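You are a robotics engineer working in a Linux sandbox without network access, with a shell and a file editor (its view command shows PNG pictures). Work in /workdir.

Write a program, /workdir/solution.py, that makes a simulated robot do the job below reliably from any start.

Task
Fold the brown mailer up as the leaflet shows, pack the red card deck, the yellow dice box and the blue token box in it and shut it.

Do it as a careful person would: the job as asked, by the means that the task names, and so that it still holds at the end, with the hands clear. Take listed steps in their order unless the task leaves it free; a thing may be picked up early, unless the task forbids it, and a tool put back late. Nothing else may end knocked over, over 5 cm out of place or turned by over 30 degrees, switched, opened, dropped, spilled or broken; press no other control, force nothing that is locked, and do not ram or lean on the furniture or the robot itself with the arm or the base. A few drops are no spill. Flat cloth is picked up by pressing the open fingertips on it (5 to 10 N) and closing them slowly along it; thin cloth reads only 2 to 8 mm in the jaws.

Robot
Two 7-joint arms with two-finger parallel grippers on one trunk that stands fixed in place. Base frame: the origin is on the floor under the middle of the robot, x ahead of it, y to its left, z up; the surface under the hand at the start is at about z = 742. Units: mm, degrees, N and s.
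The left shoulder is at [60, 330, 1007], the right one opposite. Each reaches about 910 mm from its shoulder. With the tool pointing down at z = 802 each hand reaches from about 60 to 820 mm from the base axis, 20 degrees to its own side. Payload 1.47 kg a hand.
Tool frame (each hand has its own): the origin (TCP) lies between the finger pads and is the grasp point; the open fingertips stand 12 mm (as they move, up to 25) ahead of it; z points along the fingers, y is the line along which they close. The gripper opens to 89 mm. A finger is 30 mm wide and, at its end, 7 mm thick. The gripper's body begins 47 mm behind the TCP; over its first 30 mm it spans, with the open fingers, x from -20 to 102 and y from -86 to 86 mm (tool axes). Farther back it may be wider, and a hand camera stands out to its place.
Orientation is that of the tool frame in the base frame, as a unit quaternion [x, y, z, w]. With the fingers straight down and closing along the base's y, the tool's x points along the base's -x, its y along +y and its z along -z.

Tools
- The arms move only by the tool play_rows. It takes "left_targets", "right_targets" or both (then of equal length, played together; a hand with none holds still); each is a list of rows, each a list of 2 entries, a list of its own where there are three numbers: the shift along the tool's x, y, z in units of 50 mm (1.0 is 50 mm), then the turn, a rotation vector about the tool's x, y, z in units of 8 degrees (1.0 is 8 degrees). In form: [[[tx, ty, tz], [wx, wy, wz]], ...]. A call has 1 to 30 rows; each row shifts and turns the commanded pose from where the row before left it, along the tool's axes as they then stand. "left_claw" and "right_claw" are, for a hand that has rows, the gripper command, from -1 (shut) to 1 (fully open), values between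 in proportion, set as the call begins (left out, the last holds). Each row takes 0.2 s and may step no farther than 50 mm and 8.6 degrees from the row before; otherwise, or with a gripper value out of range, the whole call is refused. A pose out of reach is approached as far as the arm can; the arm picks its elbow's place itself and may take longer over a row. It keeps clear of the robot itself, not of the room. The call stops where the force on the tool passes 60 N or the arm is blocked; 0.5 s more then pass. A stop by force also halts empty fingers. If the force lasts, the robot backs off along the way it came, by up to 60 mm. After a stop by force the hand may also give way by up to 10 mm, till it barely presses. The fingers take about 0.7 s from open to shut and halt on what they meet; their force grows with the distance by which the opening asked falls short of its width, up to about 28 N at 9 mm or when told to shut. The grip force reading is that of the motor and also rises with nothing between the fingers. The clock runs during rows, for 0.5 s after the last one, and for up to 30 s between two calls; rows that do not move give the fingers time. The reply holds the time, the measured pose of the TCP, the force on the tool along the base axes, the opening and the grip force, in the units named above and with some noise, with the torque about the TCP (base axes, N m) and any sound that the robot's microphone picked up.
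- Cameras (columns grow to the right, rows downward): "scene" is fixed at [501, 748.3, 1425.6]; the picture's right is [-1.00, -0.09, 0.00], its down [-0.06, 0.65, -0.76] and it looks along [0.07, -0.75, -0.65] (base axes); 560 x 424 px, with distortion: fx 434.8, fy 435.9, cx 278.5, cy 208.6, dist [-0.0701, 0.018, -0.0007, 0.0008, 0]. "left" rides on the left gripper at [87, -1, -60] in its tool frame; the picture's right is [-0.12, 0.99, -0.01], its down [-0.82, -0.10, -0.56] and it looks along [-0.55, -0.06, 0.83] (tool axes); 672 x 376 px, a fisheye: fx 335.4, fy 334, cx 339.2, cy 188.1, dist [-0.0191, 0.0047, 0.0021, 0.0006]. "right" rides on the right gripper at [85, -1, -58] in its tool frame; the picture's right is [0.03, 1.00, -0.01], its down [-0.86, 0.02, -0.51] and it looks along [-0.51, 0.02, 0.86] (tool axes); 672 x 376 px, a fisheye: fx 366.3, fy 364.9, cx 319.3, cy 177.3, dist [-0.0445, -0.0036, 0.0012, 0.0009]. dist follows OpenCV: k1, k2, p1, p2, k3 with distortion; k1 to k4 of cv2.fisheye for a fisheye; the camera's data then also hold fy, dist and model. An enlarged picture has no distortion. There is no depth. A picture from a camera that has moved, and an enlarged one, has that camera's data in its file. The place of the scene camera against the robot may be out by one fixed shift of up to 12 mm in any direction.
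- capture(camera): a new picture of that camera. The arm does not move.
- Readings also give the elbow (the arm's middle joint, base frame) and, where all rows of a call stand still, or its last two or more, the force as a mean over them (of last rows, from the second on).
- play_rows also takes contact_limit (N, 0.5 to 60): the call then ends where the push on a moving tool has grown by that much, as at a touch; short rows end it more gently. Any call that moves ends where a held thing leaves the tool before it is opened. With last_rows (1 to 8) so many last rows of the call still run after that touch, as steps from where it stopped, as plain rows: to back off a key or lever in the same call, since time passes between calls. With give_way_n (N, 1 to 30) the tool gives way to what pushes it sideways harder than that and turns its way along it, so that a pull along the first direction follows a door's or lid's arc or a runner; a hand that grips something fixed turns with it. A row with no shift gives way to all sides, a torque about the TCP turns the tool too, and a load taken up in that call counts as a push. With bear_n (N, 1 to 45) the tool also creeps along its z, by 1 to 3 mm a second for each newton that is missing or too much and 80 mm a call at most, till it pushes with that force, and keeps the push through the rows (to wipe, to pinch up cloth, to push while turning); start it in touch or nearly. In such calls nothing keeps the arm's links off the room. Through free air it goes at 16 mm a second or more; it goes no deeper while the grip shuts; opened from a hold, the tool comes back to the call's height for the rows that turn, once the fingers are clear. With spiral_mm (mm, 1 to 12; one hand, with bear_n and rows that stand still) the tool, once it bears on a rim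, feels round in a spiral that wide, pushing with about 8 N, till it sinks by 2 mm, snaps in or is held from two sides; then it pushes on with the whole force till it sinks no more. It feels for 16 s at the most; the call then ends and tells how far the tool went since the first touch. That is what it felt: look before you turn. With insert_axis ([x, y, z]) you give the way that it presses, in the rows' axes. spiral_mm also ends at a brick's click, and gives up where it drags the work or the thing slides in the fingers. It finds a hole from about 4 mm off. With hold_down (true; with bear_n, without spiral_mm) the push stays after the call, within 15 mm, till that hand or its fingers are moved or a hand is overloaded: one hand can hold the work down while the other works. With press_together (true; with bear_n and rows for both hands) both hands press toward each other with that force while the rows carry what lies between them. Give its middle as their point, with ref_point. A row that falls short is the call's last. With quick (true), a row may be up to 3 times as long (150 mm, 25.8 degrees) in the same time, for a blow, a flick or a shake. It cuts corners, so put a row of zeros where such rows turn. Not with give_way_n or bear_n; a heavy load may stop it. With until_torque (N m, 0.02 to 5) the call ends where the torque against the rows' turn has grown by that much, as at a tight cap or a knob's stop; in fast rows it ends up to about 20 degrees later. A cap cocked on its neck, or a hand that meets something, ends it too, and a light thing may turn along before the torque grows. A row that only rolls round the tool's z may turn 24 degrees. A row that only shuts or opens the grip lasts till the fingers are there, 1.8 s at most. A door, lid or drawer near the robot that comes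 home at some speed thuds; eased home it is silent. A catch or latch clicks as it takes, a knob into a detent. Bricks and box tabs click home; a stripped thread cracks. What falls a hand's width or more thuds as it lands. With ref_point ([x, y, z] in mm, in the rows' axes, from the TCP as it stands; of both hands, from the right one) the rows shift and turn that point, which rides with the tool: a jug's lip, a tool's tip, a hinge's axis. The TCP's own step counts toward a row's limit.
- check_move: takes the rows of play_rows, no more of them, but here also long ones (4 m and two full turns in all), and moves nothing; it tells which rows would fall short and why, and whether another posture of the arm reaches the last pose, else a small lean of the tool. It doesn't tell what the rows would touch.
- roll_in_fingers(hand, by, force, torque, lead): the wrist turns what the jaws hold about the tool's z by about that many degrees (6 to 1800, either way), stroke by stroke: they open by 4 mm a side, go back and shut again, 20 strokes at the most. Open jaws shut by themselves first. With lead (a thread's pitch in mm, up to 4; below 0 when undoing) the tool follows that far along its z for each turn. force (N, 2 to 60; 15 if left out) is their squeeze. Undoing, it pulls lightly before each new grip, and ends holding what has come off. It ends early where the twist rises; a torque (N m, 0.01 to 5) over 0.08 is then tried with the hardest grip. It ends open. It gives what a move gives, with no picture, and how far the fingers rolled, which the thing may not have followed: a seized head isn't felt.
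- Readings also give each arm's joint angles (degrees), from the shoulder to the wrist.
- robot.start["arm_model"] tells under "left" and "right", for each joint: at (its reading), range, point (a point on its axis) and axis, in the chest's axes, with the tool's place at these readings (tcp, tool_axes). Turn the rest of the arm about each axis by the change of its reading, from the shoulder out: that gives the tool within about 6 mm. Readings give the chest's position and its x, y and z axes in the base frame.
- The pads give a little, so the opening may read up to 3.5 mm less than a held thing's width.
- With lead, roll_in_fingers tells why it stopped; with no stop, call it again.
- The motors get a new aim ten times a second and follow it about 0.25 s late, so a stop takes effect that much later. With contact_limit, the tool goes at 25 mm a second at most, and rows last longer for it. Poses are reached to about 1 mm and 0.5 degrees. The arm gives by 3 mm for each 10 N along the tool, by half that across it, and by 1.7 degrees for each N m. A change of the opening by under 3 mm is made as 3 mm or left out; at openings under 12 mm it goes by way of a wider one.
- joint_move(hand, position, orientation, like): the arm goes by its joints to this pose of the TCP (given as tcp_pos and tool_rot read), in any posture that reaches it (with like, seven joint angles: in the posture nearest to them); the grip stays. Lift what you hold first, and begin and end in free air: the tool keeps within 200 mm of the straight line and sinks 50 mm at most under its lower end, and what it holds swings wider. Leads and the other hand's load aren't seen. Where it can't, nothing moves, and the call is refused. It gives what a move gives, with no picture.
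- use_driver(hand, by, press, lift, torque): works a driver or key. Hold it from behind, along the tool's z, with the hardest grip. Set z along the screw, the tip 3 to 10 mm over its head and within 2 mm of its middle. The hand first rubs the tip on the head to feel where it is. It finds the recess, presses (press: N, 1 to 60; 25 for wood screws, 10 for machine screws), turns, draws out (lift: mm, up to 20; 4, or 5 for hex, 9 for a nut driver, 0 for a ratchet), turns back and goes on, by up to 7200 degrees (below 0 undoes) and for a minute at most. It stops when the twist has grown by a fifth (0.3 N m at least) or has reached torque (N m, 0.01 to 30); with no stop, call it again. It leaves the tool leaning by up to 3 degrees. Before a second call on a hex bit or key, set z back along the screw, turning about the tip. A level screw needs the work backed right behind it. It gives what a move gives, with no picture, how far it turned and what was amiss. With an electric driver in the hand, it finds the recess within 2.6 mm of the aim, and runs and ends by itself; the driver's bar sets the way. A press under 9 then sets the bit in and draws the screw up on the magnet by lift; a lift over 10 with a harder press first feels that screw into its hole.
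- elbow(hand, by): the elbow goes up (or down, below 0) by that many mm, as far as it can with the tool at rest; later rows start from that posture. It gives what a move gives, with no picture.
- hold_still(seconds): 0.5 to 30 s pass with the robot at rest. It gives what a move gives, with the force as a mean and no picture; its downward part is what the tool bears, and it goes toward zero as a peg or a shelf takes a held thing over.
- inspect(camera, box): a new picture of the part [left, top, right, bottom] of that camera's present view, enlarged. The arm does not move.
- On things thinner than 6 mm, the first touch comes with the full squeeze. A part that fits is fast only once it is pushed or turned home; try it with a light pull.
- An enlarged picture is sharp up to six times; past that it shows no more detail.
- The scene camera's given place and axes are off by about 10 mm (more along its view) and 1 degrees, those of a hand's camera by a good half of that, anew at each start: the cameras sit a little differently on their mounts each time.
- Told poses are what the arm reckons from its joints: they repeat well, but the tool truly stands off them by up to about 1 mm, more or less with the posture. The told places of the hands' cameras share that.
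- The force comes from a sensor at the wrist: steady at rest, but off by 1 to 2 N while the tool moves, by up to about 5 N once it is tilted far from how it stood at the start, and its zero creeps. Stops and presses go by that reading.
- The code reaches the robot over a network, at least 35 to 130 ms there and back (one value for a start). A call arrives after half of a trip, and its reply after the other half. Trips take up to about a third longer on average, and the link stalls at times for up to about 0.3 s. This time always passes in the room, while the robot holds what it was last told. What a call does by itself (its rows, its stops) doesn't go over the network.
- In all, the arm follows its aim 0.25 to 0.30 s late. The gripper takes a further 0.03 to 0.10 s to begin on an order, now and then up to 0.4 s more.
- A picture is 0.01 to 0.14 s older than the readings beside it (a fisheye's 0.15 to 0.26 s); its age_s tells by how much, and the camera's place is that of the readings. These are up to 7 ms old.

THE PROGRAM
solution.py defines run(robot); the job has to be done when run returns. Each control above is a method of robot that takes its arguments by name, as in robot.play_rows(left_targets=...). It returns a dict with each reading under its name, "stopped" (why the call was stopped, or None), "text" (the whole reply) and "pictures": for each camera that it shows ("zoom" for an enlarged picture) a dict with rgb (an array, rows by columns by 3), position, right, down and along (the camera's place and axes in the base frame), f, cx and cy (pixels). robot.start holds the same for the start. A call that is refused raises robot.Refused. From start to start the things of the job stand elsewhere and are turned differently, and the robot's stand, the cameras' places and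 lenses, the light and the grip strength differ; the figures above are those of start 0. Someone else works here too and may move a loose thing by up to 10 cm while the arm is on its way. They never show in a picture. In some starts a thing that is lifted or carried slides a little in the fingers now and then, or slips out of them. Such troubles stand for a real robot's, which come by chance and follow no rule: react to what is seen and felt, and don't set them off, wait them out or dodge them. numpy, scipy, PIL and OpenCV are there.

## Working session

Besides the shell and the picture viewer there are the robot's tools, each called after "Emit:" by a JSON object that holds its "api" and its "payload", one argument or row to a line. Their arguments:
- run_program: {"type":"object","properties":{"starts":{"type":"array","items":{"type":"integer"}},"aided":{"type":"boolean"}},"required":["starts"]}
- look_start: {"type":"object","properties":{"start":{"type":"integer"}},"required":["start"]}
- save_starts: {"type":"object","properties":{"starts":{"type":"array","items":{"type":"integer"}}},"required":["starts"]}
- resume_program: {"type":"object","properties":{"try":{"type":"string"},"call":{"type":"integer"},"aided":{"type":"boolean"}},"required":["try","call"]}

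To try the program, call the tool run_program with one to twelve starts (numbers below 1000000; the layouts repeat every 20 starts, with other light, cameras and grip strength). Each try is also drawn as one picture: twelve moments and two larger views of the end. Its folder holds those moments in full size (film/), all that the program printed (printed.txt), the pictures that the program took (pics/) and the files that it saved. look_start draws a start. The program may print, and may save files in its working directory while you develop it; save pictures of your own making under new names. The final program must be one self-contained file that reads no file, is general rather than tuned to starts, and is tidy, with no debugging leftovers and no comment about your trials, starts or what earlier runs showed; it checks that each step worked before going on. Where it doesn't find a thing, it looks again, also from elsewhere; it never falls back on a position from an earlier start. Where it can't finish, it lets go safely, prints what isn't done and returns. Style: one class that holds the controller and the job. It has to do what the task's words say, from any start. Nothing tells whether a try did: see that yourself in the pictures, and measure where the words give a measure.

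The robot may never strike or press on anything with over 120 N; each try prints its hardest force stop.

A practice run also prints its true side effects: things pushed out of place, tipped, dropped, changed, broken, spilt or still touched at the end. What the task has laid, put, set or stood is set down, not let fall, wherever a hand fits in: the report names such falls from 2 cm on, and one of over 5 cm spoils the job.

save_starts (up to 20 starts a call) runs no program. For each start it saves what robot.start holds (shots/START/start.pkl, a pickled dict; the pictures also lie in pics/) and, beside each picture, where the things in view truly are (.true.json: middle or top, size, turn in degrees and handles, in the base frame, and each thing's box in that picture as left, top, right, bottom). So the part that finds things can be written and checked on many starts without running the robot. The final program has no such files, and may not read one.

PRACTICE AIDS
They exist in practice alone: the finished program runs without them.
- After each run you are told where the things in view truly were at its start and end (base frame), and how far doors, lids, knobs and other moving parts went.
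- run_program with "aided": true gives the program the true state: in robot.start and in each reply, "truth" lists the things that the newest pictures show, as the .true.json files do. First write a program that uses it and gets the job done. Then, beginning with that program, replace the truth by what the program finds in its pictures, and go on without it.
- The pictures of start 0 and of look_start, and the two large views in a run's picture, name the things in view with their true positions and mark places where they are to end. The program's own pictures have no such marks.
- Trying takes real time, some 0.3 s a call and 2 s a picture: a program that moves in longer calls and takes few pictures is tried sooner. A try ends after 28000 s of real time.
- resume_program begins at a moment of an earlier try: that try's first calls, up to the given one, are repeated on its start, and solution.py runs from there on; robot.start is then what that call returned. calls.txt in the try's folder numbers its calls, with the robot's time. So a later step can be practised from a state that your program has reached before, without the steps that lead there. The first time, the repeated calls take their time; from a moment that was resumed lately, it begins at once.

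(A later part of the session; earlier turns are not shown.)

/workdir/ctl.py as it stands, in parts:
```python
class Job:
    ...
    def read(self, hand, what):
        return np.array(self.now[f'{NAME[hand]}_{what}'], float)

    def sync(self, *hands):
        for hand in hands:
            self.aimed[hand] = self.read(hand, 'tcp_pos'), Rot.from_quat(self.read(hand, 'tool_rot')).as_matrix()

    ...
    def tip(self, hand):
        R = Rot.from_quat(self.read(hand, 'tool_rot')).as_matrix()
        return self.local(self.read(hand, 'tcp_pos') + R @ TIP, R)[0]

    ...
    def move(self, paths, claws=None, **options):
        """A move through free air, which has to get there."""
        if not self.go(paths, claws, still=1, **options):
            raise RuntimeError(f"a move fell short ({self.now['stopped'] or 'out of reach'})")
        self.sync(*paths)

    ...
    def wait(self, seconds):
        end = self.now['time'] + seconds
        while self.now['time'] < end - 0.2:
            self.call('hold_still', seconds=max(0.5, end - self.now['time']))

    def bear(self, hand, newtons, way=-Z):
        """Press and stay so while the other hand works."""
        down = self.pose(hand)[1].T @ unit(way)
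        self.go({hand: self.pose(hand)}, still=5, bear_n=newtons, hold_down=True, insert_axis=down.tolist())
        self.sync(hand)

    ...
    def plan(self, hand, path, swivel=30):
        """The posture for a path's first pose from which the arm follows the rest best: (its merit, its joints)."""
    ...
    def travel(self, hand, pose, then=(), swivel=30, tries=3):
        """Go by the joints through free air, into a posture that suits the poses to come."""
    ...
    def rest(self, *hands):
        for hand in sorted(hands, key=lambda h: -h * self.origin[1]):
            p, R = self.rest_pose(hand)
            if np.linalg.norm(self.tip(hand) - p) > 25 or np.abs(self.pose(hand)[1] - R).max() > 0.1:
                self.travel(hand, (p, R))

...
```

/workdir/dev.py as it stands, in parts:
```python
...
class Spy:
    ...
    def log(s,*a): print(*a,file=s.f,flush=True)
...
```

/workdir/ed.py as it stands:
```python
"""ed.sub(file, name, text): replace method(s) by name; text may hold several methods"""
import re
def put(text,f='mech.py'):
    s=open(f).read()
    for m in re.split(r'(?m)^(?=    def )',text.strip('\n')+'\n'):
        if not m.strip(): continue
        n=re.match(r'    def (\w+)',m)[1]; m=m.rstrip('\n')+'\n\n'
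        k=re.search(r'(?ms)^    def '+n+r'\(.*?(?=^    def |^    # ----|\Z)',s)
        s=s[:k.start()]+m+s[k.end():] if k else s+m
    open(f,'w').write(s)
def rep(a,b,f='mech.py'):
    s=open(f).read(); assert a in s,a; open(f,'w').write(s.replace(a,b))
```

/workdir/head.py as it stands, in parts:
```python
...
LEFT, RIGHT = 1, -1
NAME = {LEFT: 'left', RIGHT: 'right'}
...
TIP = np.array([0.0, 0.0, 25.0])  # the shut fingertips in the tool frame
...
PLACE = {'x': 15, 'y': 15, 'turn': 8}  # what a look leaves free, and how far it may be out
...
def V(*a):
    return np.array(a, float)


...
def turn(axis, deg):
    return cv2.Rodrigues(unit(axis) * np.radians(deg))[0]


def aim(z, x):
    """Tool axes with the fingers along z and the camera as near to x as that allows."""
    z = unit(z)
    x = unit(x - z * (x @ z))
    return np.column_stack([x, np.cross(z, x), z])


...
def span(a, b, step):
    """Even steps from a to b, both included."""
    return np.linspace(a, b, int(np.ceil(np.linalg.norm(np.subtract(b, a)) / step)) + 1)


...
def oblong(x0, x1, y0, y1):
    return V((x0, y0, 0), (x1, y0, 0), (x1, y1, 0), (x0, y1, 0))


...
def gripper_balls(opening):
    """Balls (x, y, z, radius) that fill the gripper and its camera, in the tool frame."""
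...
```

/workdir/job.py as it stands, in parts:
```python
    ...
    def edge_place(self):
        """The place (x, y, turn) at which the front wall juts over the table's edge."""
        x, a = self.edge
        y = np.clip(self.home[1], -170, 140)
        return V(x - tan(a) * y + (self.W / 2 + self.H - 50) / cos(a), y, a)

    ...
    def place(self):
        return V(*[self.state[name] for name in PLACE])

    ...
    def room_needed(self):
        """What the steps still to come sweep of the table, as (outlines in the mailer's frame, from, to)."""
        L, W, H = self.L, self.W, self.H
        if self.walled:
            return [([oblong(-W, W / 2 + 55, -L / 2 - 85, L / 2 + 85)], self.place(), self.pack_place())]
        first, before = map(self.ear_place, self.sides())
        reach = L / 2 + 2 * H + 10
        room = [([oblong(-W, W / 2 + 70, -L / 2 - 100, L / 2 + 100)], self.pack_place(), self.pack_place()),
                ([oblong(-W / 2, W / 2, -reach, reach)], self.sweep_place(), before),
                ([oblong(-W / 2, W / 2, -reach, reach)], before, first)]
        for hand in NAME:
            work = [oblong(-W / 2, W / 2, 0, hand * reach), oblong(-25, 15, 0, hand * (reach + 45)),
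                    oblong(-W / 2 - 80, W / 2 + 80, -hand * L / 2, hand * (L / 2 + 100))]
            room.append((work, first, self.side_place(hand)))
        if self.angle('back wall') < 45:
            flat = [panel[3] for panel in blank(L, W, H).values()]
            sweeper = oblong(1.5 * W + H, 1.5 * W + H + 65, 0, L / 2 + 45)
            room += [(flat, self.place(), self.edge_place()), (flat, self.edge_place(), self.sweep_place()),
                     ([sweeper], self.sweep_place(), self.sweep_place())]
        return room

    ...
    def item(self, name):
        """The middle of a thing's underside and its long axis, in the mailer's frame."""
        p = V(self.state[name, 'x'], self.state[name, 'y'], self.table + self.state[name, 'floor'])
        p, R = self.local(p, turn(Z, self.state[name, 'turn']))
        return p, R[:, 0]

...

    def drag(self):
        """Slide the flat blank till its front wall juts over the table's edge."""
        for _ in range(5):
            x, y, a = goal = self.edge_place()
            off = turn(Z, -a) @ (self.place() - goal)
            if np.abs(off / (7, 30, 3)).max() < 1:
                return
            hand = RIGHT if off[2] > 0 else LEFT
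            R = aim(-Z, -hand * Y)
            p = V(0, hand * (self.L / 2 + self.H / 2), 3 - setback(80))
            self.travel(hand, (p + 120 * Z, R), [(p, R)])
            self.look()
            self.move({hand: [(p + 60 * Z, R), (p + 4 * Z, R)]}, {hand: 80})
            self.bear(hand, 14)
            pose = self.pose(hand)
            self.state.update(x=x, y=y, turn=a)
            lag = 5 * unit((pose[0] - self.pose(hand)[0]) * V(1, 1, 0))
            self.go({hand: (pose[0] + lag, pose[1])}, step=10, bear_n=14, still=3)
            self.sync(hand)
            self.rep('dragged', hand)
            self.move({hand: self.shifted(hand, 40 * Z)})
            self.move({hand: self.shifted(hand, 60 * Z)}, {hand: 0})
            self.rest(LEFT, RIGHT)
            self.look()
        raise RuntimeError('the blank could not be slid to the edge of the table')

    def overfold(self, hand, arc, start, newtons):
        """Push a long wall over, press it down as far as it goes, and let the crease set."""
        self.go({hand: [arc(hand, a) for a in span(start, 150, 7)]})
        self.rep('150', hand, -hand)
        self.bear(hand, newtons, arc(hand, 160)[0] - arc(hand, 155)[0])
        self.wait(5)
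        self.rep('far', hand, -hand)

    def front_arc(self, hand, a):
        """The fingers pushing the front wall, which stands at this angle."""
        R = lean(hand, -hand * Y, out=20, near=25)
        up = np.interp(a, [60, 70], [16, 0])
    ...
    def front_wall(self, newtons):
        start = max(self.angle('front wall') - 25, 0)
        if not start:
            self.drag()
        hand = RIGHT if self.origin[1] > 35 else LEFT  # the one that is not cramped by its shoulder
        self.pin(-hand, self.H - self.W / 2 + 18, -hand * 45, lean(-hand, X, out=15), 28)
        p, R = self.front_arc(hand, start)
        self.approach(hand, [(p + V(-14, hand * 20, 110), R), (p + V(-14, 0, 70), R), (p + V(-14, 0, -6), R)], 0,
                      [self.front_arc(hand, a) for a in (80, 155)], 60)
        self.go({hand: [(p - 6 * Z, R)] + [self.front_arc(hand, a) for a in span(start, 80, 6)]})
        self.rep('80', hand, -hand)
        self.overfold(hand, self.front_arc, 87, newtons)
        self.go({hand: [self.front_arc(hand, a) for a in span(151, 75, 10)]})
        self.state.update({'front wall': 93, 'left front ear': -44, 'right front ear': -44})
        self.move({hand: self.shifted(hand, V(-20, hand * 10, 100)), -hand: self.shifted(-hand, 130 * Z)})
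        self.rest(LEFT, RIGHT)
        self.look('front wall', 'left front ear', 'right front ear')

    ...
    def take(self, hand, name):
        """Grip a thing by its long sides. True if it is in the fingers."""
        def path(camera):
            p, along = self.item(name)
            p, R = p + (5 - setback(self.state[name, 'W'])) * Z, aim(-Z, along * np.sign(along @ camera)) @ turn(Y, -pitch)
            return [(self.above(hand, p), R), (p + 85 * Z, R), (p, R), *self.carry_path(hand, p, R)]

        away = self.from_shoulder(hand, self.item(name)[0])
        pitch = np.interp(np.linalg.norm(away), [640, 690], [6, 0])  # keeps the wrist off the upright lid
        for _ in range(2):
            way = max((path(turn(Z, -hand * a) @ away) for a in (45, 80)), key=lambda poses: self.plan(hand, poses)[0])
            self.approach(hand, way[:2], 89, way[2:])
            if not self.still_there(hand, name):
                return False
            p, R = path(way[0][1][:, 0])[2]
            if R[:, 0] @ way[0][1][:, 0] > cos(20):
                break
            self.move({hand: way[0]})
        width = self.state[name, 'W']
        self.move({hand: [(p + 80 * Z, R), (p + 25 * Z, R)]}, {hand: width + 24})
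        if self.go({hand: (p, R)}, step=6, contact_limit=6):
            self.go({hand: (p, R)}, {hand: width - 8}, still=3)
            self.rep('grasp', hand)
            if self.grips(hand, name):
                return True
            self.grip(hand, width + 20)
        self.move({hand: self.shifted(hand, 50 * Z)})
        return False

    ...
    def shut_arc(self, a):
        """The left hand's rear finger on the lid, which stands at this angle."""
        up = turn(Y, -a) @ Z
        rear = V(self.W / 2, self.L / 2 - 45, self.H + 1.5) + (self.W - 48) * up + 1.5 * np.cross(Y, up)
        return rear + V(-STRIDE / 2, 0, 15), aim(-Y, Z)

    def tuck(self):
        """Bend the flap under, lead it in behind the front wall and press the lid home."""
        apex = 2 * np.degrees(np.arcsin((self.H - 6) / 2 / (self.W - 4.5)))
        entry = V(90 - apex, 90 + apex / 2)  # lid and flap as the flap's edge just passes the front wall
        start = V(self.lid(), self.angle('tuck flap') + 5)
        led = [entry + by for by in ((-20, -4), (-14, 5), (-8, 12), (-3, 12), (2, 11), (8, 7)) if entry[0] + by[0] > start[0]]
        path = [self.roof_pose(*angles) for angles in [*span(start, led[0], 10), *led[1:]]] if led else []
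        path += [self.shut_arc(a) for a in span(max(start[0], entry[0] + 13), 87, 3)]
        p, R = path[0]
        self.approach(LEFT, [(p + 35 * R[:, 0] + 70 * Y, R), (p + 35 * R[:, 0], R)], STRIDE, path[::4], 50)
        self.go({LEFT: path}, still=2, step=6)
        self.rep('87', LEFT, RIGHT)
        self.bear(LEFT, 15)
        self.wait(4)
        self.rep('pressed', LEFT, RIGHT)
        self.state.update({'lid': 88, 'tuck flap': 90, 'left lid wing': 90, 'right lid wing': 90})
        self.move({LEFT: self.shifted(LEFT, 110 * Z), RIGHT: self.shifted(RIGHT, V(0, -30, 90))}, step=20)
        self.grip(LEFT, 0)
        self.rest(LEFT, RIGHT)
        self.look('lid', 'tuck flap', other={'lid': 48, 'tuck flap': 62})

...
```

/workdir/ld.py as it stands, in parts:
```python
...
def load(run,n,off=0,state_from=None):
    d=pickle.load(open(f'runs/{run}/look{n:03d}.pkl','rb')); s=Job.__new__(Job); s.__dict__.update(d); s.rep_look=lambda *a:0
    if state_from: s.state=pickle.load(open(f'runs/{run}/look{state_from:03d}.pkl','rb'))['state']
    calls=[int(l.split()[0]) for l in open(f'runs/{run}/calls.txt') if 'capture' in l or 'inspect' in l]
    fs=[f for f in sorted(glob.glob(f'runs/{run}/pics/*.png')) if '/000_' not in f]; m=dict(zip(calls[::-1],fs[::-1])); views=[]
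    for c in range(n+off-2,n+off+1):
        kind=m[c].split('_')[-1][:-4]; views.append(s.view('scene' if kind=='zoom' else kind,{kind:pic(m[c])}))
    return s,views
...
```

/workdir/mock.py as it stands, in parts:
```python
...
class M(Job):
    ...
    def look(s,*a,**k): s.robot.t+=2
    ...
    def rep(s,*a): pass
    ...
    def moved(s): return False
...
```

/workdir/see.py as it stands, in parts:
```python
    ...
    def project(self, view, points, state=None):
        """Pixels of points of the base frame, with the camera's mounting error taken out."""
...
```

```bash
cd /workdir && python3 - <<'E'
from ed import *
put('''
    def drag(self):
        """Push the flat blank, a hand in a notch on either side, till its front wall juts over the table's edge."""
        def notch(hand, gap, z, f=0.0):
            end = -np.sign((turn(Z, -spin / 2) @ shift)[0] - hand * np.radians(spin) * y)
            R = turn(Z, f * spin)
            return f * shift + R @ V(end * (x + gap), hand * (y + gap), z), R @ aim(-Z, -hand * Y)

        x, y = self.W / 2 + 8.3, self.L / 2 + 0.455 * self.W + 14
        for _ in range(5):
            off = self.edge_place() - self.place()
            shift, spin = self.axes.T @ V(*off[:2], 0), off[2]
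            if abs(shift[0]) < 7 and abs(shift[1]) < 30 and abs(spin) < 3:
                return
            for hand in NAME:
                self.travel(hand, notch(hand, 6, 150), [notch(hand, 6, 0), notch(hand, 0, 0, 1)])
            if not self.moved():
                self.move({h: [notch(h, 6, z) for z in (25, 8, 0)] for h in NAME}, dict.fromkeys(NAME, 0))
                self.rep('landed', LEFT, RIGHT)
                self.move({h: [notch(h, 0, 0, f) for f in span(0, 1, 0.2)] for h in NAME}, step=10)
                self.rep('dragged', LEFT, RIGHT)
                self.move({h: [notch(h, 6, z, 1) for z in (2, 20, 110)] for h in NAME})
                self.state.update(zip(PLACE, self.edge_place()))
            self.rest(LEFT, RIGHT)
            self.look()
        raise RuntimeError('the blank could not be pushed to the edge of the table')

    def carry_path(self, hand, p, R):
        """From a grasp low over the table round the lid's wing to the mailer's side, and over the side wall."""
        low, high, wide = p[2] + 28, p[2] + self.H + 10, self.H + 135
        spin = np.degrees(np.arctan2(-hand * R[1, 0], -R[0, 0]))
        spin = (spin + 45) % 360 - 45  # the camera swings to the front by way of the inner side
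        way = ((p[0], hand * p[1] - self.L / 2, low, 0), (p[0], max(wide, hand * p[1] - self.L / 2), low, 0),
               (-25, wide, low, 0.6), (-25, 90, low, 0.85), (-25, 45, high, 0.92), (-20, -self.L / 2, high, 1),
               (0, -self.L / 2, high, 1))
        return [(V(x, hand * (self.L / 2 + y), z), turn(Z, -hand * spin * f) @ R) for x, y, z, f in way]
''','job.py')
rep("""        def path(camera):
            p, along = self.item(name)
""","""        def merit(poses):
            balls = gripper_balls(89)
            x, y, _ = (poses[2][0] + (balls[:, :3] - TIP) @ poses[2][1].T).T
            from_lid = np.hypot(x - self.W / 2, (np.abs(y) - self.L / 2 - self.H + 20).clip(0)) - balls[:, 3]
            return self.plan(hand, poses)[0] + min(from_lid.min() - 30, 0)

        def path(camera):
            p, along = self.item(name)
""",'job.py')
rep("way = max((path(turn(Z, -hand * a) @ away) for a in (45, 80)), key=lambda poses: self.plan(hand, poses)[0])",
    "way = max((path(sign * self.item(name)[1]) for sign in (1, -1)), key=merit)",'job.py')
rep("oblong(-W, W / 2 + 55, -L / 2 - 85, L / 2 + 85)","oblong(-W, W / 2 + 55, -L / 2 - H - 40, L / 2 + H + 40)",'job.py')
rep("oblong(-W, W / 2 + 70, -L / 2 - 100, L / 2 + 100)","oblong(-W, W / 2 + 70, -L / 2 - H - 50, L / 2 + H + 50)",'job.py')
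rep("""            room += [(flat, self.place(), self.edge_place()), (flat""","""            notches = oblong(-1, 1, -1, 1) * V(W / 2 + 20, L / 2 + 0.455 * W + 33, 0)
            room += [(flat + [notches], self.place(), self.edge_place()), (flat""",'job.py')
rep("""        self.bear(LEFT, 15)
        self.wait(4)
        self.rep('pressed', LEFT, RIGHT)
""","""        for newtons in (16, 26, 36):
            self.bear(LEFT, newtons)
            self.wait(4)
            self.rep('pressed', LEFT, RIGHT)
            self.sync(LEFT)
            if self.tip(LEFT)[2] < self.shut_arc(87)[0][2]:
                break
""",'job.py')
s=open('job.py').read().replace('self.drag()','self.push_to_edge()').replace('def drag(','def push_to_edge('); open('job.py','w').write(s)
E
for d in runs/05[3-7]*; do echo $(grep dims $d/log.txt | cut -c6-26) $(grep pressed $d/log.txt | head -1 | sed 's/  */ /g; s/r:.* L=/L=/' | cut -c18-80); done | grep l:; ./lg 057_start10 13 99 | grep pressed | tail -1 | cut -c1-200
OMP_NUM_THREADS=1 timeout 570 python3 mock.py "range(20)" 10 v 2>&1 | cut -c1-200
```

```text
[195.1 108.8 73.3 73 d l:[-33.7 52.6 90.9] f[-0.3 3.4 16.1] o56 L=88 RIW=92 RLW=95 R
[200.5 121.6 72.8 74 d l:[-41.2 54.3 90.1] f[-1.9 2.9 13.8] o56 L=88 RLW=96 TF=92 M=
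[208.7 110.7 74.1 73 d l:[-33.3 59.5 91.8] f[-0.8 7.4 15.2] o56 L=88 RIW=93 RLW=94 R
[209.6 116.9 66. 73 d l:[-37.9 60.3 83.2] f[-2.8 4.7 15.1] o56 L=88 RIW=92 RLW=92 R
[197. 123.8 68.2 74 d l:[-42.8 53.7 85.6] f[-0.1 2.8 15.1] o56 L=88 RIW=92 RLW=95 R
[182.9 118. 65.1 74 d l:[-38.3 46.6 82.6] f[ 1.3 3.4 14.8] o56 L=88 RLW=95 RWT=88 T
[182.6 123.2 68.7 74 d l:[-42.1 45.3 86.7] f[-3.5 1.9 15.4] o56 L=88 RIW=93 RLW=94 R
[216.7 122.4 65.4 74 d l:[-39.9 62.6 83.2] f[ 3. 1.4 14.8] o56 L=88 RLW=95 TF=91 M=[
[186.5 124.6 64.2 73 d l:[-41.8 47.3 82.7] f[-1.2 1.9 15.6] o56 L=88 RIW=93 RLW=94 R
[209.3 108.3 67.9 74 d l:[-31.2 59.6 97.8] f[ 1.8 2.5 14.5] o56 L=75 RLW=95 TF=100 M
[201.4 110.7 68.6 74 d l:[-33.5 56. 86.4] f[ 0.2 4. 14.9] o56 L=88 RLW=94 TF=91 M=[0
[201.4 124.3 75.7 73 d l:[-41.9 55.4 94.1] f[-0.8 2.9 14.3] o56 L=88 RIW=93 RLW=96 R
[697 1044s] pressed l:[-34.4 59.3 89.8] f[-1.9 3.9 14.5] o56 r:[-4.8 -97.3 72.5] f[-1.6 0.3 20.8] o0 LLW=94 LWT=86 L=86 RLW=95 TF=94 M=[-0.1 -1. 1.2] -0 t0
0 553 red[476. 301.]>[620. 345.]@front wall blu[ 754. -122.]>[ 730. -275.]@front wall
1 513
2 507
3 565 blu[826.  52.]>[680. 215.]@front wall yel[ 468. -482.]>[ 445. -540.]@front wall red[ 626. -414.]>[ 645. -470.]@front wall
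4 532 red[ 473. -225.]>[ 535. -245.]@front wall
5 519
6 611 yel[788.  15.]>[725.  80.]@front wall red[ 525. -533.]>[ 510. -565.]@front wall blu[ 556. -422.]>[ 365. -530.]@front wall yel[725.  80.]>[530. 210.]@red card
7 572 yel[624. 408.]>[625. 440.]@front wall blu[774. -74.]>[ 745. -145.]@front wall blu[ 745. -145.]>[ 695. -100.]@back wall
8 535 red[682. 248.]>[705. 250.]@front wall
9 535 yel[ 515. -329.]>[ 515. -410.]@front wall
10 520
11 547 yel[ 849. -301.]>[ 755. -285.]@front wall yel[ 755. -285.]>[ 725. -250.]@back wall
12 515
13 532 red[ 532. -316.]>[ 530. -355.]@front wall
14 516
15 572 blu[766. 222.]>[705. 190.]@front wall red[ 657. -430.]>[ 665. -455.]@front wall yel[ 475. -411.]>[ 370. -470.]@front wall
16 562 yel[ 532. -520.]>[ 620. -475.]@front wall red[664. 124.]>[695. 150.]@front wall
17 616 blu[ 657. -134.]>[ 700. -190.]@front wall yel[832.  37.]>[775. -60.]@front wall red[739. 499.]>[700. 490.]@front wall yel[775. -60.]>[ 565. -145.]@red card yel[ 565. -145.]>[ 570. -180.]@red ca
18 533 yel[ 573. -216.]>[ 555. -260.]@front wall
19 599 yel[637. 132.]>[725.  75.]@front wall red[ 524. -528.]>[ 515. -565.]@front wall blu[ 623. -437.]>[ 645. -465.]@front wall yel[725.  75.]>[695. 150.]@red card
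190 slide.go Ldis -21  n=1 [19]
193 slide.move Ldis -3  n=1 [19]
312 push_to_edge.travel Rerr -5  n=1 [2]
314 push_to_edge.move Rsing -12 [ 22.  70.   4.  23.  -4.  88. -98.] n=1 [2]
349 front_wall.approach LJ4 -1  n=1 [13]
349 front_wall.approach Ltab -5  n=13 [0, 1, 3, 6, 8, 9]
349 front_wall.approach Rtab -5  n=7 [2, 4, 5, 7, 14, 17]
351 front_wall.go Ltab -5  n=13 [0, 1, 3, 6, 8, 9]
351 front_wall.go Rtab -5  n=7 [2, 4, 5, 7, 14, 17]
381 start_back_wall.move Ldis -5  n=1 [19]
407 back_wall.go Lsing -3 [ -67.    5.   90.  135.   52.   44. -104.] n=1 [0]
438 ear.approach Lcard -1 left front ear r8 n=4 [8, 9, 16, 17]
438 ear.approach Rcard -1 right front ear r8 n=4 [8, 9, 16, 17]
438 ear.approach Rwall -15  n=2 [2, 14]
444 ear.move Rwall -24  n=2 [2, 14]
480 raise_side.go Rsing -6 [ -75.    3.   88.  133.   15.   45. -165.] n=1 [16]
560 roll.move Lsing -5 [ -56.   -0.   83.  127.    0.   53. -153.] n=3 [14, 7, 4]
560 roll.move Rsing -3 [ -56.   -2.   83.  127.    2.   53. -155.] n=1 [15]
619 take.approach Ldis -5  n=1 [19]
627 take.move Ldis -20  n=1 [19]
627 take.move Rdis -28  n=1 [17]
628 take.go Ldis -20  n=1 [19]
628 take.go Rdis -28  n=1 [17]
664 lower.go Lcard -9 front wall r15 n=4 [8, 0, 16, 5]
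664 lower.go Rcard -7 front wall r15 n=4 [19, 4, 6, 7]
673 lay_in.go Ldis -23  n=1 [19]
673 lay_in.go Rdis -37  n=1 [17]
```

```bash
cd /workdir && cat > e.py <<'E'
from ld import *
ims=[]
for run in ('056_start5','054_start2'):
    L=open(f'runs/{run}/log.txt').read().split('\n')
    i=[i for i,l in enumerate(L) if 'grasp' in l][0]; n=[int(l[1:].split()[0]) for l in L[i:] if 'LOOK' in l][0]
    s,v=load(run,n); v=v[2]; im=cv2.resize(v['rgb'],None,fx=3,fy=3,interpolation=cv2.INTER_CUBIC)
    h=1 if 'grasp l' in L[i] else -1
    R=Rot.from_quat(s.read(h,'tool_rot')).as_matrix(); b=gripper_balls(s.read(h,'opening')); b=b[b[:,0]>30]; P=b[:,:3]@R.T+s.read(h,'tcp_pos'); uv=s.project(v,P)*3
    for c,r,p in zip(uv,b[:,3],P): cv2.circle(im,tuple(c.astype(int).tolist()),int(3*v['f']*r/np.linalg.norm(p-v['position'])),(255,0,0),1)
    ims.append(cv2.getRectSubPix(im,(400,400),tuple(uv[1].tolist())))
Image.fromarray(np.hstack(ims)).save('m.png')
E
python3 e.py
```

```text
(no output)
```

View /workdir/m.png

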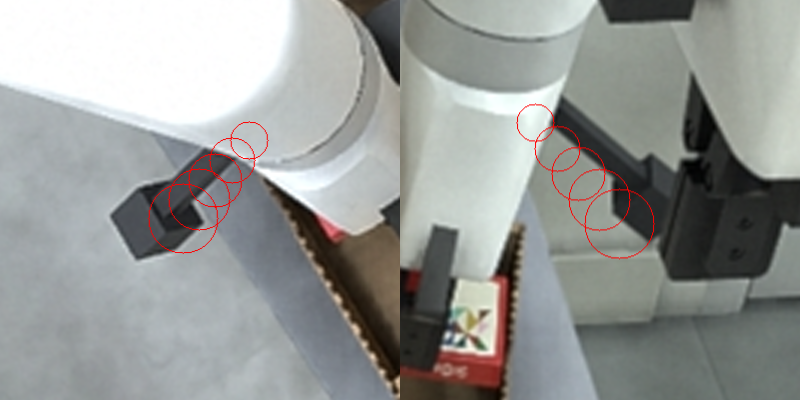

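```bash
cd /workdir && wc -l head.py ctl.py see.py job.py tail.py dev.py && cat head.py ctl.py
```

```text
  153 head.py
  202 ctl.py
  289 see.py
  810 job.py
   55 tail.py
   54 dev.py
 1563 total
"""Folds the brown mailer as its leaflet shows, packs the three boxes in it and shuts it.

The mailer's frame has its origin on the table under the middle of the base panel, X toward the lid, Y to
the left. A hinged model of the blank, fitted to its outline in the pictures, tells where that frame is and
how far each crease stands folded.
"""
import re

import cv2
import numpy as np
from scipy.spatial.transform import Rotation as Rot

LEFT, RIGHT = 1, -1
NAME = {LEFT: 'left', RIGHT: 'right'}
END = {-1: 'front', 1: 'back'}
SIDE = ('outer wall', 'wall top', 'inner wall')
X, Y, Z = np.eye(3)
TIP = np.array([0.0, 0.0, 25.0])  # the shut fingertips in the tool frame
POSTURE = [-91, 50, 116, 133, -44, 76, 2]  # joints of either arm, elbow out, from which postures are sought
SHOULDER = np.array([60.0, 330.0, 1007.0])  # the left one
ELBOW_ROOM = 540.0  # how far to the right of robot and work the elbow may go
ELBOW_FOLD = 172.0  # the elbow's angle at which the wrist comes too near the shoulder
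STRIDE = 56.0  # the opening with which the fingers straddle lid and tuck flap
PLACE = {'x': 15, 'y': 15, 'turn': 8}  # what a look leaves free, and how far it may be out
MAILER = 'brown mailer'
# The things to pack, from the bottom of the stack up, with their rough sizes.
ITEMS = {'red card deck': (91, 58, 16), 'yellow dice box': (84, 36, 16), 'blue token box': (73, 50, 16)}
# Colours as (least hue, most hue, least strength, most strength) of the log colour ratios against grey.
COLOURS = {MAILER: (32, 74, 0.14, 0.6), 'red card deck': (-15, 27, 0.4, 3),
           'blue token box': (-155, -105, 0.3, 3), 'yellow dice box': (68, 95, 0.6, 3)}


def V(*a):
    return np.array(a, float)


def sin(deg):
    return np.sin(np.radians(deg))


def cos(deg):
    return np.cos(np.radians(deg))


def tan(deg):
    return np.tan(np.radians(deg))


def unit(v):
    return np.asarray(v, float) / np.maximum(np.linalg.norm(v, axis=-1, keepdims=True), 1e-9)


def turn(axis, deg):
    return cv2.Rodrigues(unit(axis) * np.radians(deg))[0]


def aim(z, x):
    """Tool axes with the fingers along z and the camera as near to x as that allows."""
    z = unit(z)
    x = unit(x - z * (x @ z))
    return np.column_stack([x, np.cross(z, x), z])


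def lean(side, camera, out=0.0, near=0.0):
    """Fingers down, then the wrist leant out to the hand's side and toward the robot."""
    return turn(Y, -near) @ turn(X, -side * out) @ aim(-Z, camera)


def span(a, b, step):
    """Even steps from a to b, both included."""
    return np.linspace(a, b, int(np.ceil(np.linalg.norm(np.subtract(b, a)) / step)) + 1)


def setback(opening):
    """How far the fingertips stand behind their shut place at this opening."""
    return 55.0 - np.sqrt(55.0 ** 2 - (opening / 2 - 9.0) ** 2)


def stand_off(normal, R):
    """How far the middle of the shut fingertips stays from the mid-plane of a card that they touch."""
    x, y, z = np.abs(normal @ R)
    return 1.5 + 9.5 * x + 5.5 * (np.hypot(x, z) - z) + 7 * y


def oblong(x0, x1, y0, y1):
    return V((x0, y0, 0), (x1, y0, 0), (x1, y1, 0), (x0, y1, 0))


def table_grid(height, pixel):
    """Points of a level plane in the base frame, as far as the work can lie."""
    return np.stack(np.meshgrid(np.arange(150, 1150, pixel), np.arange(-750, 750, pixel), [height], indexing='ij'), -1)[:, :, 0]


def gripper_balls(opening):
    """Balls (x, y, z, radius) that fill the gripper and its camera, in the tool frame."""
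    g, tip = opening / 2, TIP[2] - setback(opening)
    rods = [((0, -25, -67, 20), (0, 25, -67, 20)), ((0, -15, -110, 36), (0, 15, -110, 36)),
            ((0, 0, -135, 42), (0, 0, -265, 42)), ((87, 0, -62, 17), (35, 0, -110, 9))]
    for s in (1, -1):
        rods += [((x, s * (g + 3.5), tip - 3.5, 3.5), (x, s * (g + 6), tip - 38, 5)) for x in (-11, -4, 4, 11)]
        for x in (-7, 7):
            root, knuckle = (x, s * (g + 10), tip - 42, 8), (x, s * (g + 34), tip - 61, 9)
            rods += [(root, knuckle), (knuckle, (x, s * 42, -85, 12)), (root, (x, s * 20, -75, 8))]
    return np.vstack([span(a, b, 1.2 * a[3]) for a, b in rods])


def blank(L, W, H):
    """The panels of the flat blank: name -> (parent, point on the crease, way out from it, outline)."""
    panels = {}

    def add(name, parent, point, out, outline):
        """The outline is given as (distance out from the crease, place along it); half of it if mirrored."""
        if min(along for _, along in outline) > 0 and not name.endswith(('ear', 'wing')):
            outline = outline + [(d, -along) for d, along in reversed(outline)]
        across = np.abs(np.cross(Z, out))
        panels[name] = parent, point, out, np.array([point + d * out + along * across for d, along in outline])

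    wall, lid, ear, wing = L / 2 - 3.3, L / 2 - 11.5, 0.455 * W, H - 9.7
    add('base', None, V(W / 2, 0, 1.5), -X, [(0, L / 2), (W, L / 2)])  # it rocks up when the lid outweighs it
    add('front wall', 'base', V(-W / 2, 0, 1.5), -X, [(0, wall), (H - 0.8, wall)])
    add('back wall', 'base', V(W / 2, 0, 1.5), X, [(0, wall), (H, wall)])
    add('lid', 'back wall', V(W / 2 + H, 0, 1.5), X, [(0, lid), (W - 4.5, lid)])
    add('tuck flap', 'lid', V(1.5 * W + H - 4.5, 0, 1.5), X,
        [(0, lid - 4.8)] + [(H - 28 + 22 * sin(a), lid - 26.8 + 22 * cos(a)) for a in (0, 30, 60, 90)])
    for s, side in NAME.items():
        add(f'{side} outer wall', 'base', V(0, s * L / 2, 1.5), s * Y, [(0, W / 2 + 1.3), (H, W / 2 + 1.3)])
        add(f'{side} wall top', f'{side} outer wall', V(0, s * (L / 2 + H), 1.5), s * Y, [(0, W / 2 - 4), (6.7, W / 2 - 4)])
        add(f'{side} inner wall', f'{side} wall top', V(0, s * (L / 2 + H + 6.7), 1.5), s * Y,
            [(0, W / 2 - 4), (H - 2.7, W / 2 - 6.5)])
        add(f'{side} lid wing', 'lid', V(W / 2 + H, s * lid, 1.5), s * Y,
            [(f * wing, 3 + 0.42 * W * f ** 2.15) for f in (0, 0.3, 0.55, 0.8, 1)] + [(wing, 0.8 * W - 10), (0, W - 10.7)])
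        for e, end in END.items():
            add(f'{side} {end} ear', f'{end} wall', V(e * W / 2, s * wall, 1.5), s * Y,
                [(0, e * 1.5), (ear, e * 1.5), (ear, e * (H - 19)), (ear / 2, e * (H - 3.7)), (0, e * (H - 3))])
    return panels


def folded(state):
    """The corners and the inner normal of each panel, with the creases as the state has them."""
    moves, out = {None: (np.eye(3), np.zeros(3))}, {}
    for name, (parent, point, way, outline) in blank(state['L'], state['W'], state['H']).items():
        R, t = moves[parent]
        Q = R @ turn((way[1], -way[0], 0), state.get(name, 0.0))
        moves[name] = Q, R @ point + t - Q @ point
        out[name] = outline @ Q.T + moves[name][1], Q[:, 2]
    return out


def sample(image, uv):
    uv = np.asarray(uv, np.float32)
    return cv2.remap(image, uv.reshape(-1, uv.shape[-2], 2), None, cv2.INTER_LINEAR).reshape(uv.shape[:-1] + image.shape[2:])


class Job:
    """The controller of both arms, the sight of the work, and the steps of the job."""

    def __init__(self, robot):
        self.robot = robot
        self.now = robot.start
        self.arms = robot.start['arm_model']
        self.state = {'x': 0.0, 'y': 0.0, 'turn': 0.0, 'table': 742.0, 'L': 200.0, 'W': 116.0, 'H': 70.0}
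        self.grey, self.aimed, self.packed = {}, {}, []
        self.locked = ['base']  # the panels that cannot move any more
        self.edge, self.home = None, self.origin
        self.holder = None  # the hand that holds the front wall
        self.carrying = False
        self.sync(LEFT, RIGHT)

    L = property(lambda self: self.state['L'])
    W = property(lambda self: self.state['W'])
    H = property(lambda self: self.state['H'])
    table = property(lambda self: self.state['table'])
    walled = property(lambda self: all(f'{side} inner wall' in self.locked for side in NAME.values()))
    origin = property(lambda self: V(self.state['x'], self.state['y'], self.table))
    axes = property(lambda self: turn(Z, self.state['turn']))

    # ---- controller: poses are (place of the shut fingertips, tool axes) in the mailer's frame

    def call(self, control, **arguments):
        self.now = getattr(self.robot, control)(**arguments)

    def read(self, hand, what):
        return np.array(self.now[f'{NAME[hand]}_{what}'], float)

    def sync(self, *hands):
        for hand in hands:
            self.aimed[hand] = self.read(hand, 'tcp_pos'), Rot.from_quat(self.read(hand, 'tool_rot')).as_matrix()

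    def local(self, p, R):
        return self.axes.T @ (p - self.origin), self.axes.T @ R

    def world(self, p, R):
        """The TCP and the tool's axes in the base frame."""
        return self.origin + self.axes @ (p - R @ TIP), self.axes @ R

    def pose(self, hand):
        p, R = self.aimed[hand]
        return self.local(p + R @ TIP, R)

    def tip(self, hand):
        R = Rot.from_quat(self.read(hand, 'tool_rot')).as_matrix()
        return self.local(self.read(hand, 'tcp_pos') + R @ TIP, R)[0]

    def force(self, hand):
        mean = f'{NAME[hand]}_mean force' in self.now
        return self.axes.T @ self.read(hand, 'mean force' if mean else 'contact_force')

    def go(self, paths, claws=None, step=40.0, still=0, **options):
        """Play the hands through their waypoints together. True if they got to the end."""
        paths = {h: [p] if isinstance(p, tuple) else list(p) for h, p in paths.items()}
        last = {h: self.pose(h) for h in paths}
        dense = {h: [] for h in paths}
        for i in range(max(map(len, paths.values()))):
            goal = {h: path[min(i, len(path) - 1)] for h, path in paths.items()}
            spin = {h: Rot.from_matrix(last[h][1].T @ goal[h][1]).as_rotvec() for h in paths}
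            n = int(np.ceil(max(max(np.linalg.norm(goal[h][0] - last[h][0]) / step,
                                    np.degrees(np.linalg.norm(spin[h])) / 8.3, 0.1) for h in paths)))
            for h in paths:
                for f in np.arange(1, n + 1) / n:
                    R = last[h][1] @ Rot.from_rotvec(spin[h] * f).as_matrix()
                    dense[h].append(self.world(last[h][0] + (goal[h][0] - last[h][0]) * f, R))
            last = goal
        dense = {h: poses + poses[-1:] * still for h, poses in dense.items()}
        first = 0
        while first < max(map(len, dense.values())):
            call = dict(options)
            for h, poses in dense.items():
                rows = []
                for q, Q in poses[first:first + 30]:
                    p, R = self.aimed[h]
                    rows.append([(R.T @ (q - p) / 50).tolist(),
                                 (Rot.from_matrix(R.T @ Q).as_rotvec(degrees=True) / 8).tolist()])
                    self.aimed[h] = q, Q
                call[f'{NAME[h]}_targets'] = rows
                if claws and h in claws:
                    call[f'{NAME[h]}_claw'] = float(np.clip(claws[h] / 44.5 - 1, -1, 1))
            self.call('play_rows', **call)
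            if self.now['stopped'] or 'out of reach' in self.now['text']:
                self.sync(*paths)
                parted = re.search(r'row (\d+) \((\w+).*left the tool', self.now['stopped'] or '')
                if not parted or self.carrying or parted[2] == NAME.get(self.holder):
                    return False
                first += int(parted[1]) - 1  # the fingers only came off card that they had touched
                return self.go({h: [self.local(p + R @ TIP, R) for p, R in poses[first:]]
                                for h, poses in dense.items()}, **options)
            first += 30
        return True

    def move(self, paths, claws=None, **options):
        """A move through free air, which has to get there."""
        if not self.go(paths, claws, still=1, **options):
            raise RuntimeError(f"a move fell short ({self.now['stopped'] or 'out of reach'})")
        self.sync(*paths)

    def shifted(self, hand, by):
        p, R = self.pose(hand)
        return p + by, R

    def grip(self, hand, opening):
        self.go({hand: self.pose(hand)}, {hand: opening})

    def wait(self, seconds):
        end = self.now['time'] + seconds
        while self.now['time'] < end - 0.2:
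            self.call('hold_still', seconds=max(0.5, end - self.now['time']))

    def bear(self, hand, newtons, way=-Z):
        """Press and stay so while the other hand works."""
        down = self.pose(hand)[1].T @ unit(way)
        self.go({hand: self.pose(hand)}, still=5, bear_n=newtons, hold_down=True, insert_axis=down.tolist())
        self.sync(hand)

    def skeleton(self, hand, joints):
        """The TCP, the tool's axes and each joint's point and axis at these joint angles (base frame)."""
        arm = self.arms[NAME[hand]]
        R, t, points, axes = np.eye(3), V(*self.now['chest position']), [], []
        for point, axis, angle in zip(arm['point'], arm['axis'], joints - V(*arm['at'])):
            points.append(R @ point + t)
            axes.append(R @ unit(axis))
            R = R @ turn(axis, angle)
            t = points[-1] - R @ point
        return R @ arm['tcp'] + t, R @ np.transpose(arm['tool_axes']), np.array(points), np.array(axes)

    def follow(self, hand, joints, pose, swivel=None):
        """The joints with which the arm gets to a pose, moving least or swinging its elbow out by an angle.

        Also how much room it keeps on the way: to its joints' ends, to a stretched or locked posture, to the side.
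        """
        tcp, R = self.world(*pose)
        first, start = self.skeleton(hand, joints)[:2]
        spin, room = Rot.from_matrix(R @ start.T).as_rotvec(), []
        low, high = np.transpose(self.arms[NAME[hand]]['range'])
        n = 15 if swivel is not None else int(max(np.linalg.norm(tcp - first) / 40, np.linalg.norm(spin) / 0.15)) + 1
        for f in np.minimum(np.arange(1, 1.6 * n + 1) / n, 1):
            p, Q, points, axes = self.skeleton(hand, joints)
            miss = np.r_[(first + f * (tcp - first) - p) / 300, cv2.Rodrigues(cv2.Rodrigues(f * spin)[0] @ start @ Q.T)[0][:, 0]]
            J = np.vstack([np.cross(axes, p - points).T / 300, axes.T])
            room.append(min(*(joints - low), *(high - joints), ELBOW_FOLD - joints[3], 150 * np.linalg.svd(J, compute_uv=False)[-1],
                            (points[3:5, 1].min() - min(self.home[1], 0) + ELBOW_ROOM) / 2))
            if swivel is not None:
                reach = unit(points[4] - points[1])
                out = hand * unit(np.cross(Z, reach))
                swing = cos(swivel) * out - sin(swivel) * hand * np.cross(reach, out)
                miss = np.r_[miss, -f * ((points[3] - points[1]) @ swing) / 400]
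                J = np.vstack([J, np.cross(axes, points[3] - points) @ swing * (np.arange(7) < 3) / 400])
            joints = joints + np.degrees(J.T @ np.linalg.solve(J @ J.T + 2e-3 * np.eye(len(J)), miss))
        return joints, (min(room) if swivel is None else room[-1]) - 1000 * np.abs(miss[:6]).max()

    def plan(self, hand, path, swivel=30):
        """The posture for a path's first pose from which the arm follows the rest best: (its merit, its joints)."""
        found = []
        for change in (0, 12, -12, 24, -24, 36, -40, -60):
            like, least = joints, _ = self.follow(hand, V(*POSTURE), path[0], swivel + change)
            for pose in path[1:]:
                joints, room = self.follow(hand, joints, pose)
                least = min(least, room)
            found.append((min(least, 15) - abs(change) / 10, like.tolist()))
            if least > 15:
                break
        return max(found)

    def travel(self, hand, pose, then=(), swivel=30, tries=3):
        """Go by the joints through free air, into a posture that suits the poses to come."""
        like = self.plan(hand, [pose, *then], swivel)[1]
        if np.abs(like - self.read(hand, 'joint angles')).max() > 2:
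            tcp, R = self.world(*pose)
            try:
                self.call('joint_move', hand=NAME[hand], position=tcp.tolist(), like=like,
                          orientation=Rot.from_matrix(R).as_quat().tolist())
            except self.robot.Refused:  # aim higher and farther out, where the arm is less cramped
                if tries == 1:
                    raise
                p = pose[0] + 20 * unit(self.from_shoulder(hand, pose[0])) + 30 * Z
                self.travel(hand, (p, pose[1]), [pose, *then], swivel - 10, tries - 1)
            self.sync(hand)

    def approach(self, hand, path, opening, then=(), swivel=30):
        """Travel to a path's first pose and move along the rest of it."""
        self.travel(hand, path[0], [*path[1:], *then], swivel)
        self.move({hand: path[1:]}, {hand: opening})

    def rest(self, *hands):
        for hand in sorted(hands, key=lambda h: -h * self.origin[1]):
            p, R = self.rest_pose(hand)
            if np.linalg.norm(self.tip(hand) - p) > 25 or np.abs(self.pose(hand)[1] - R).max() > 0.1:
                self.travel(hand, (p, R))

    def rest_pose(self, hand):
        """Where the hand waits, with its camera overlooking the work."""
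        p = V(np.clip(self.origin[0] - 90, 410, 520), np.clip(self.origin[1] + hand * 210, -350, 350), self.table + 320)
        return self.local(p, aim(-Z, -X - hand * 0.25 * Y))

    def from_shoulder(self, hand, p):
        return (p - self.axes.T @ (SHOULDER * V(1, hand, 1) - self.origin)) * V(1, 1, 0)
```

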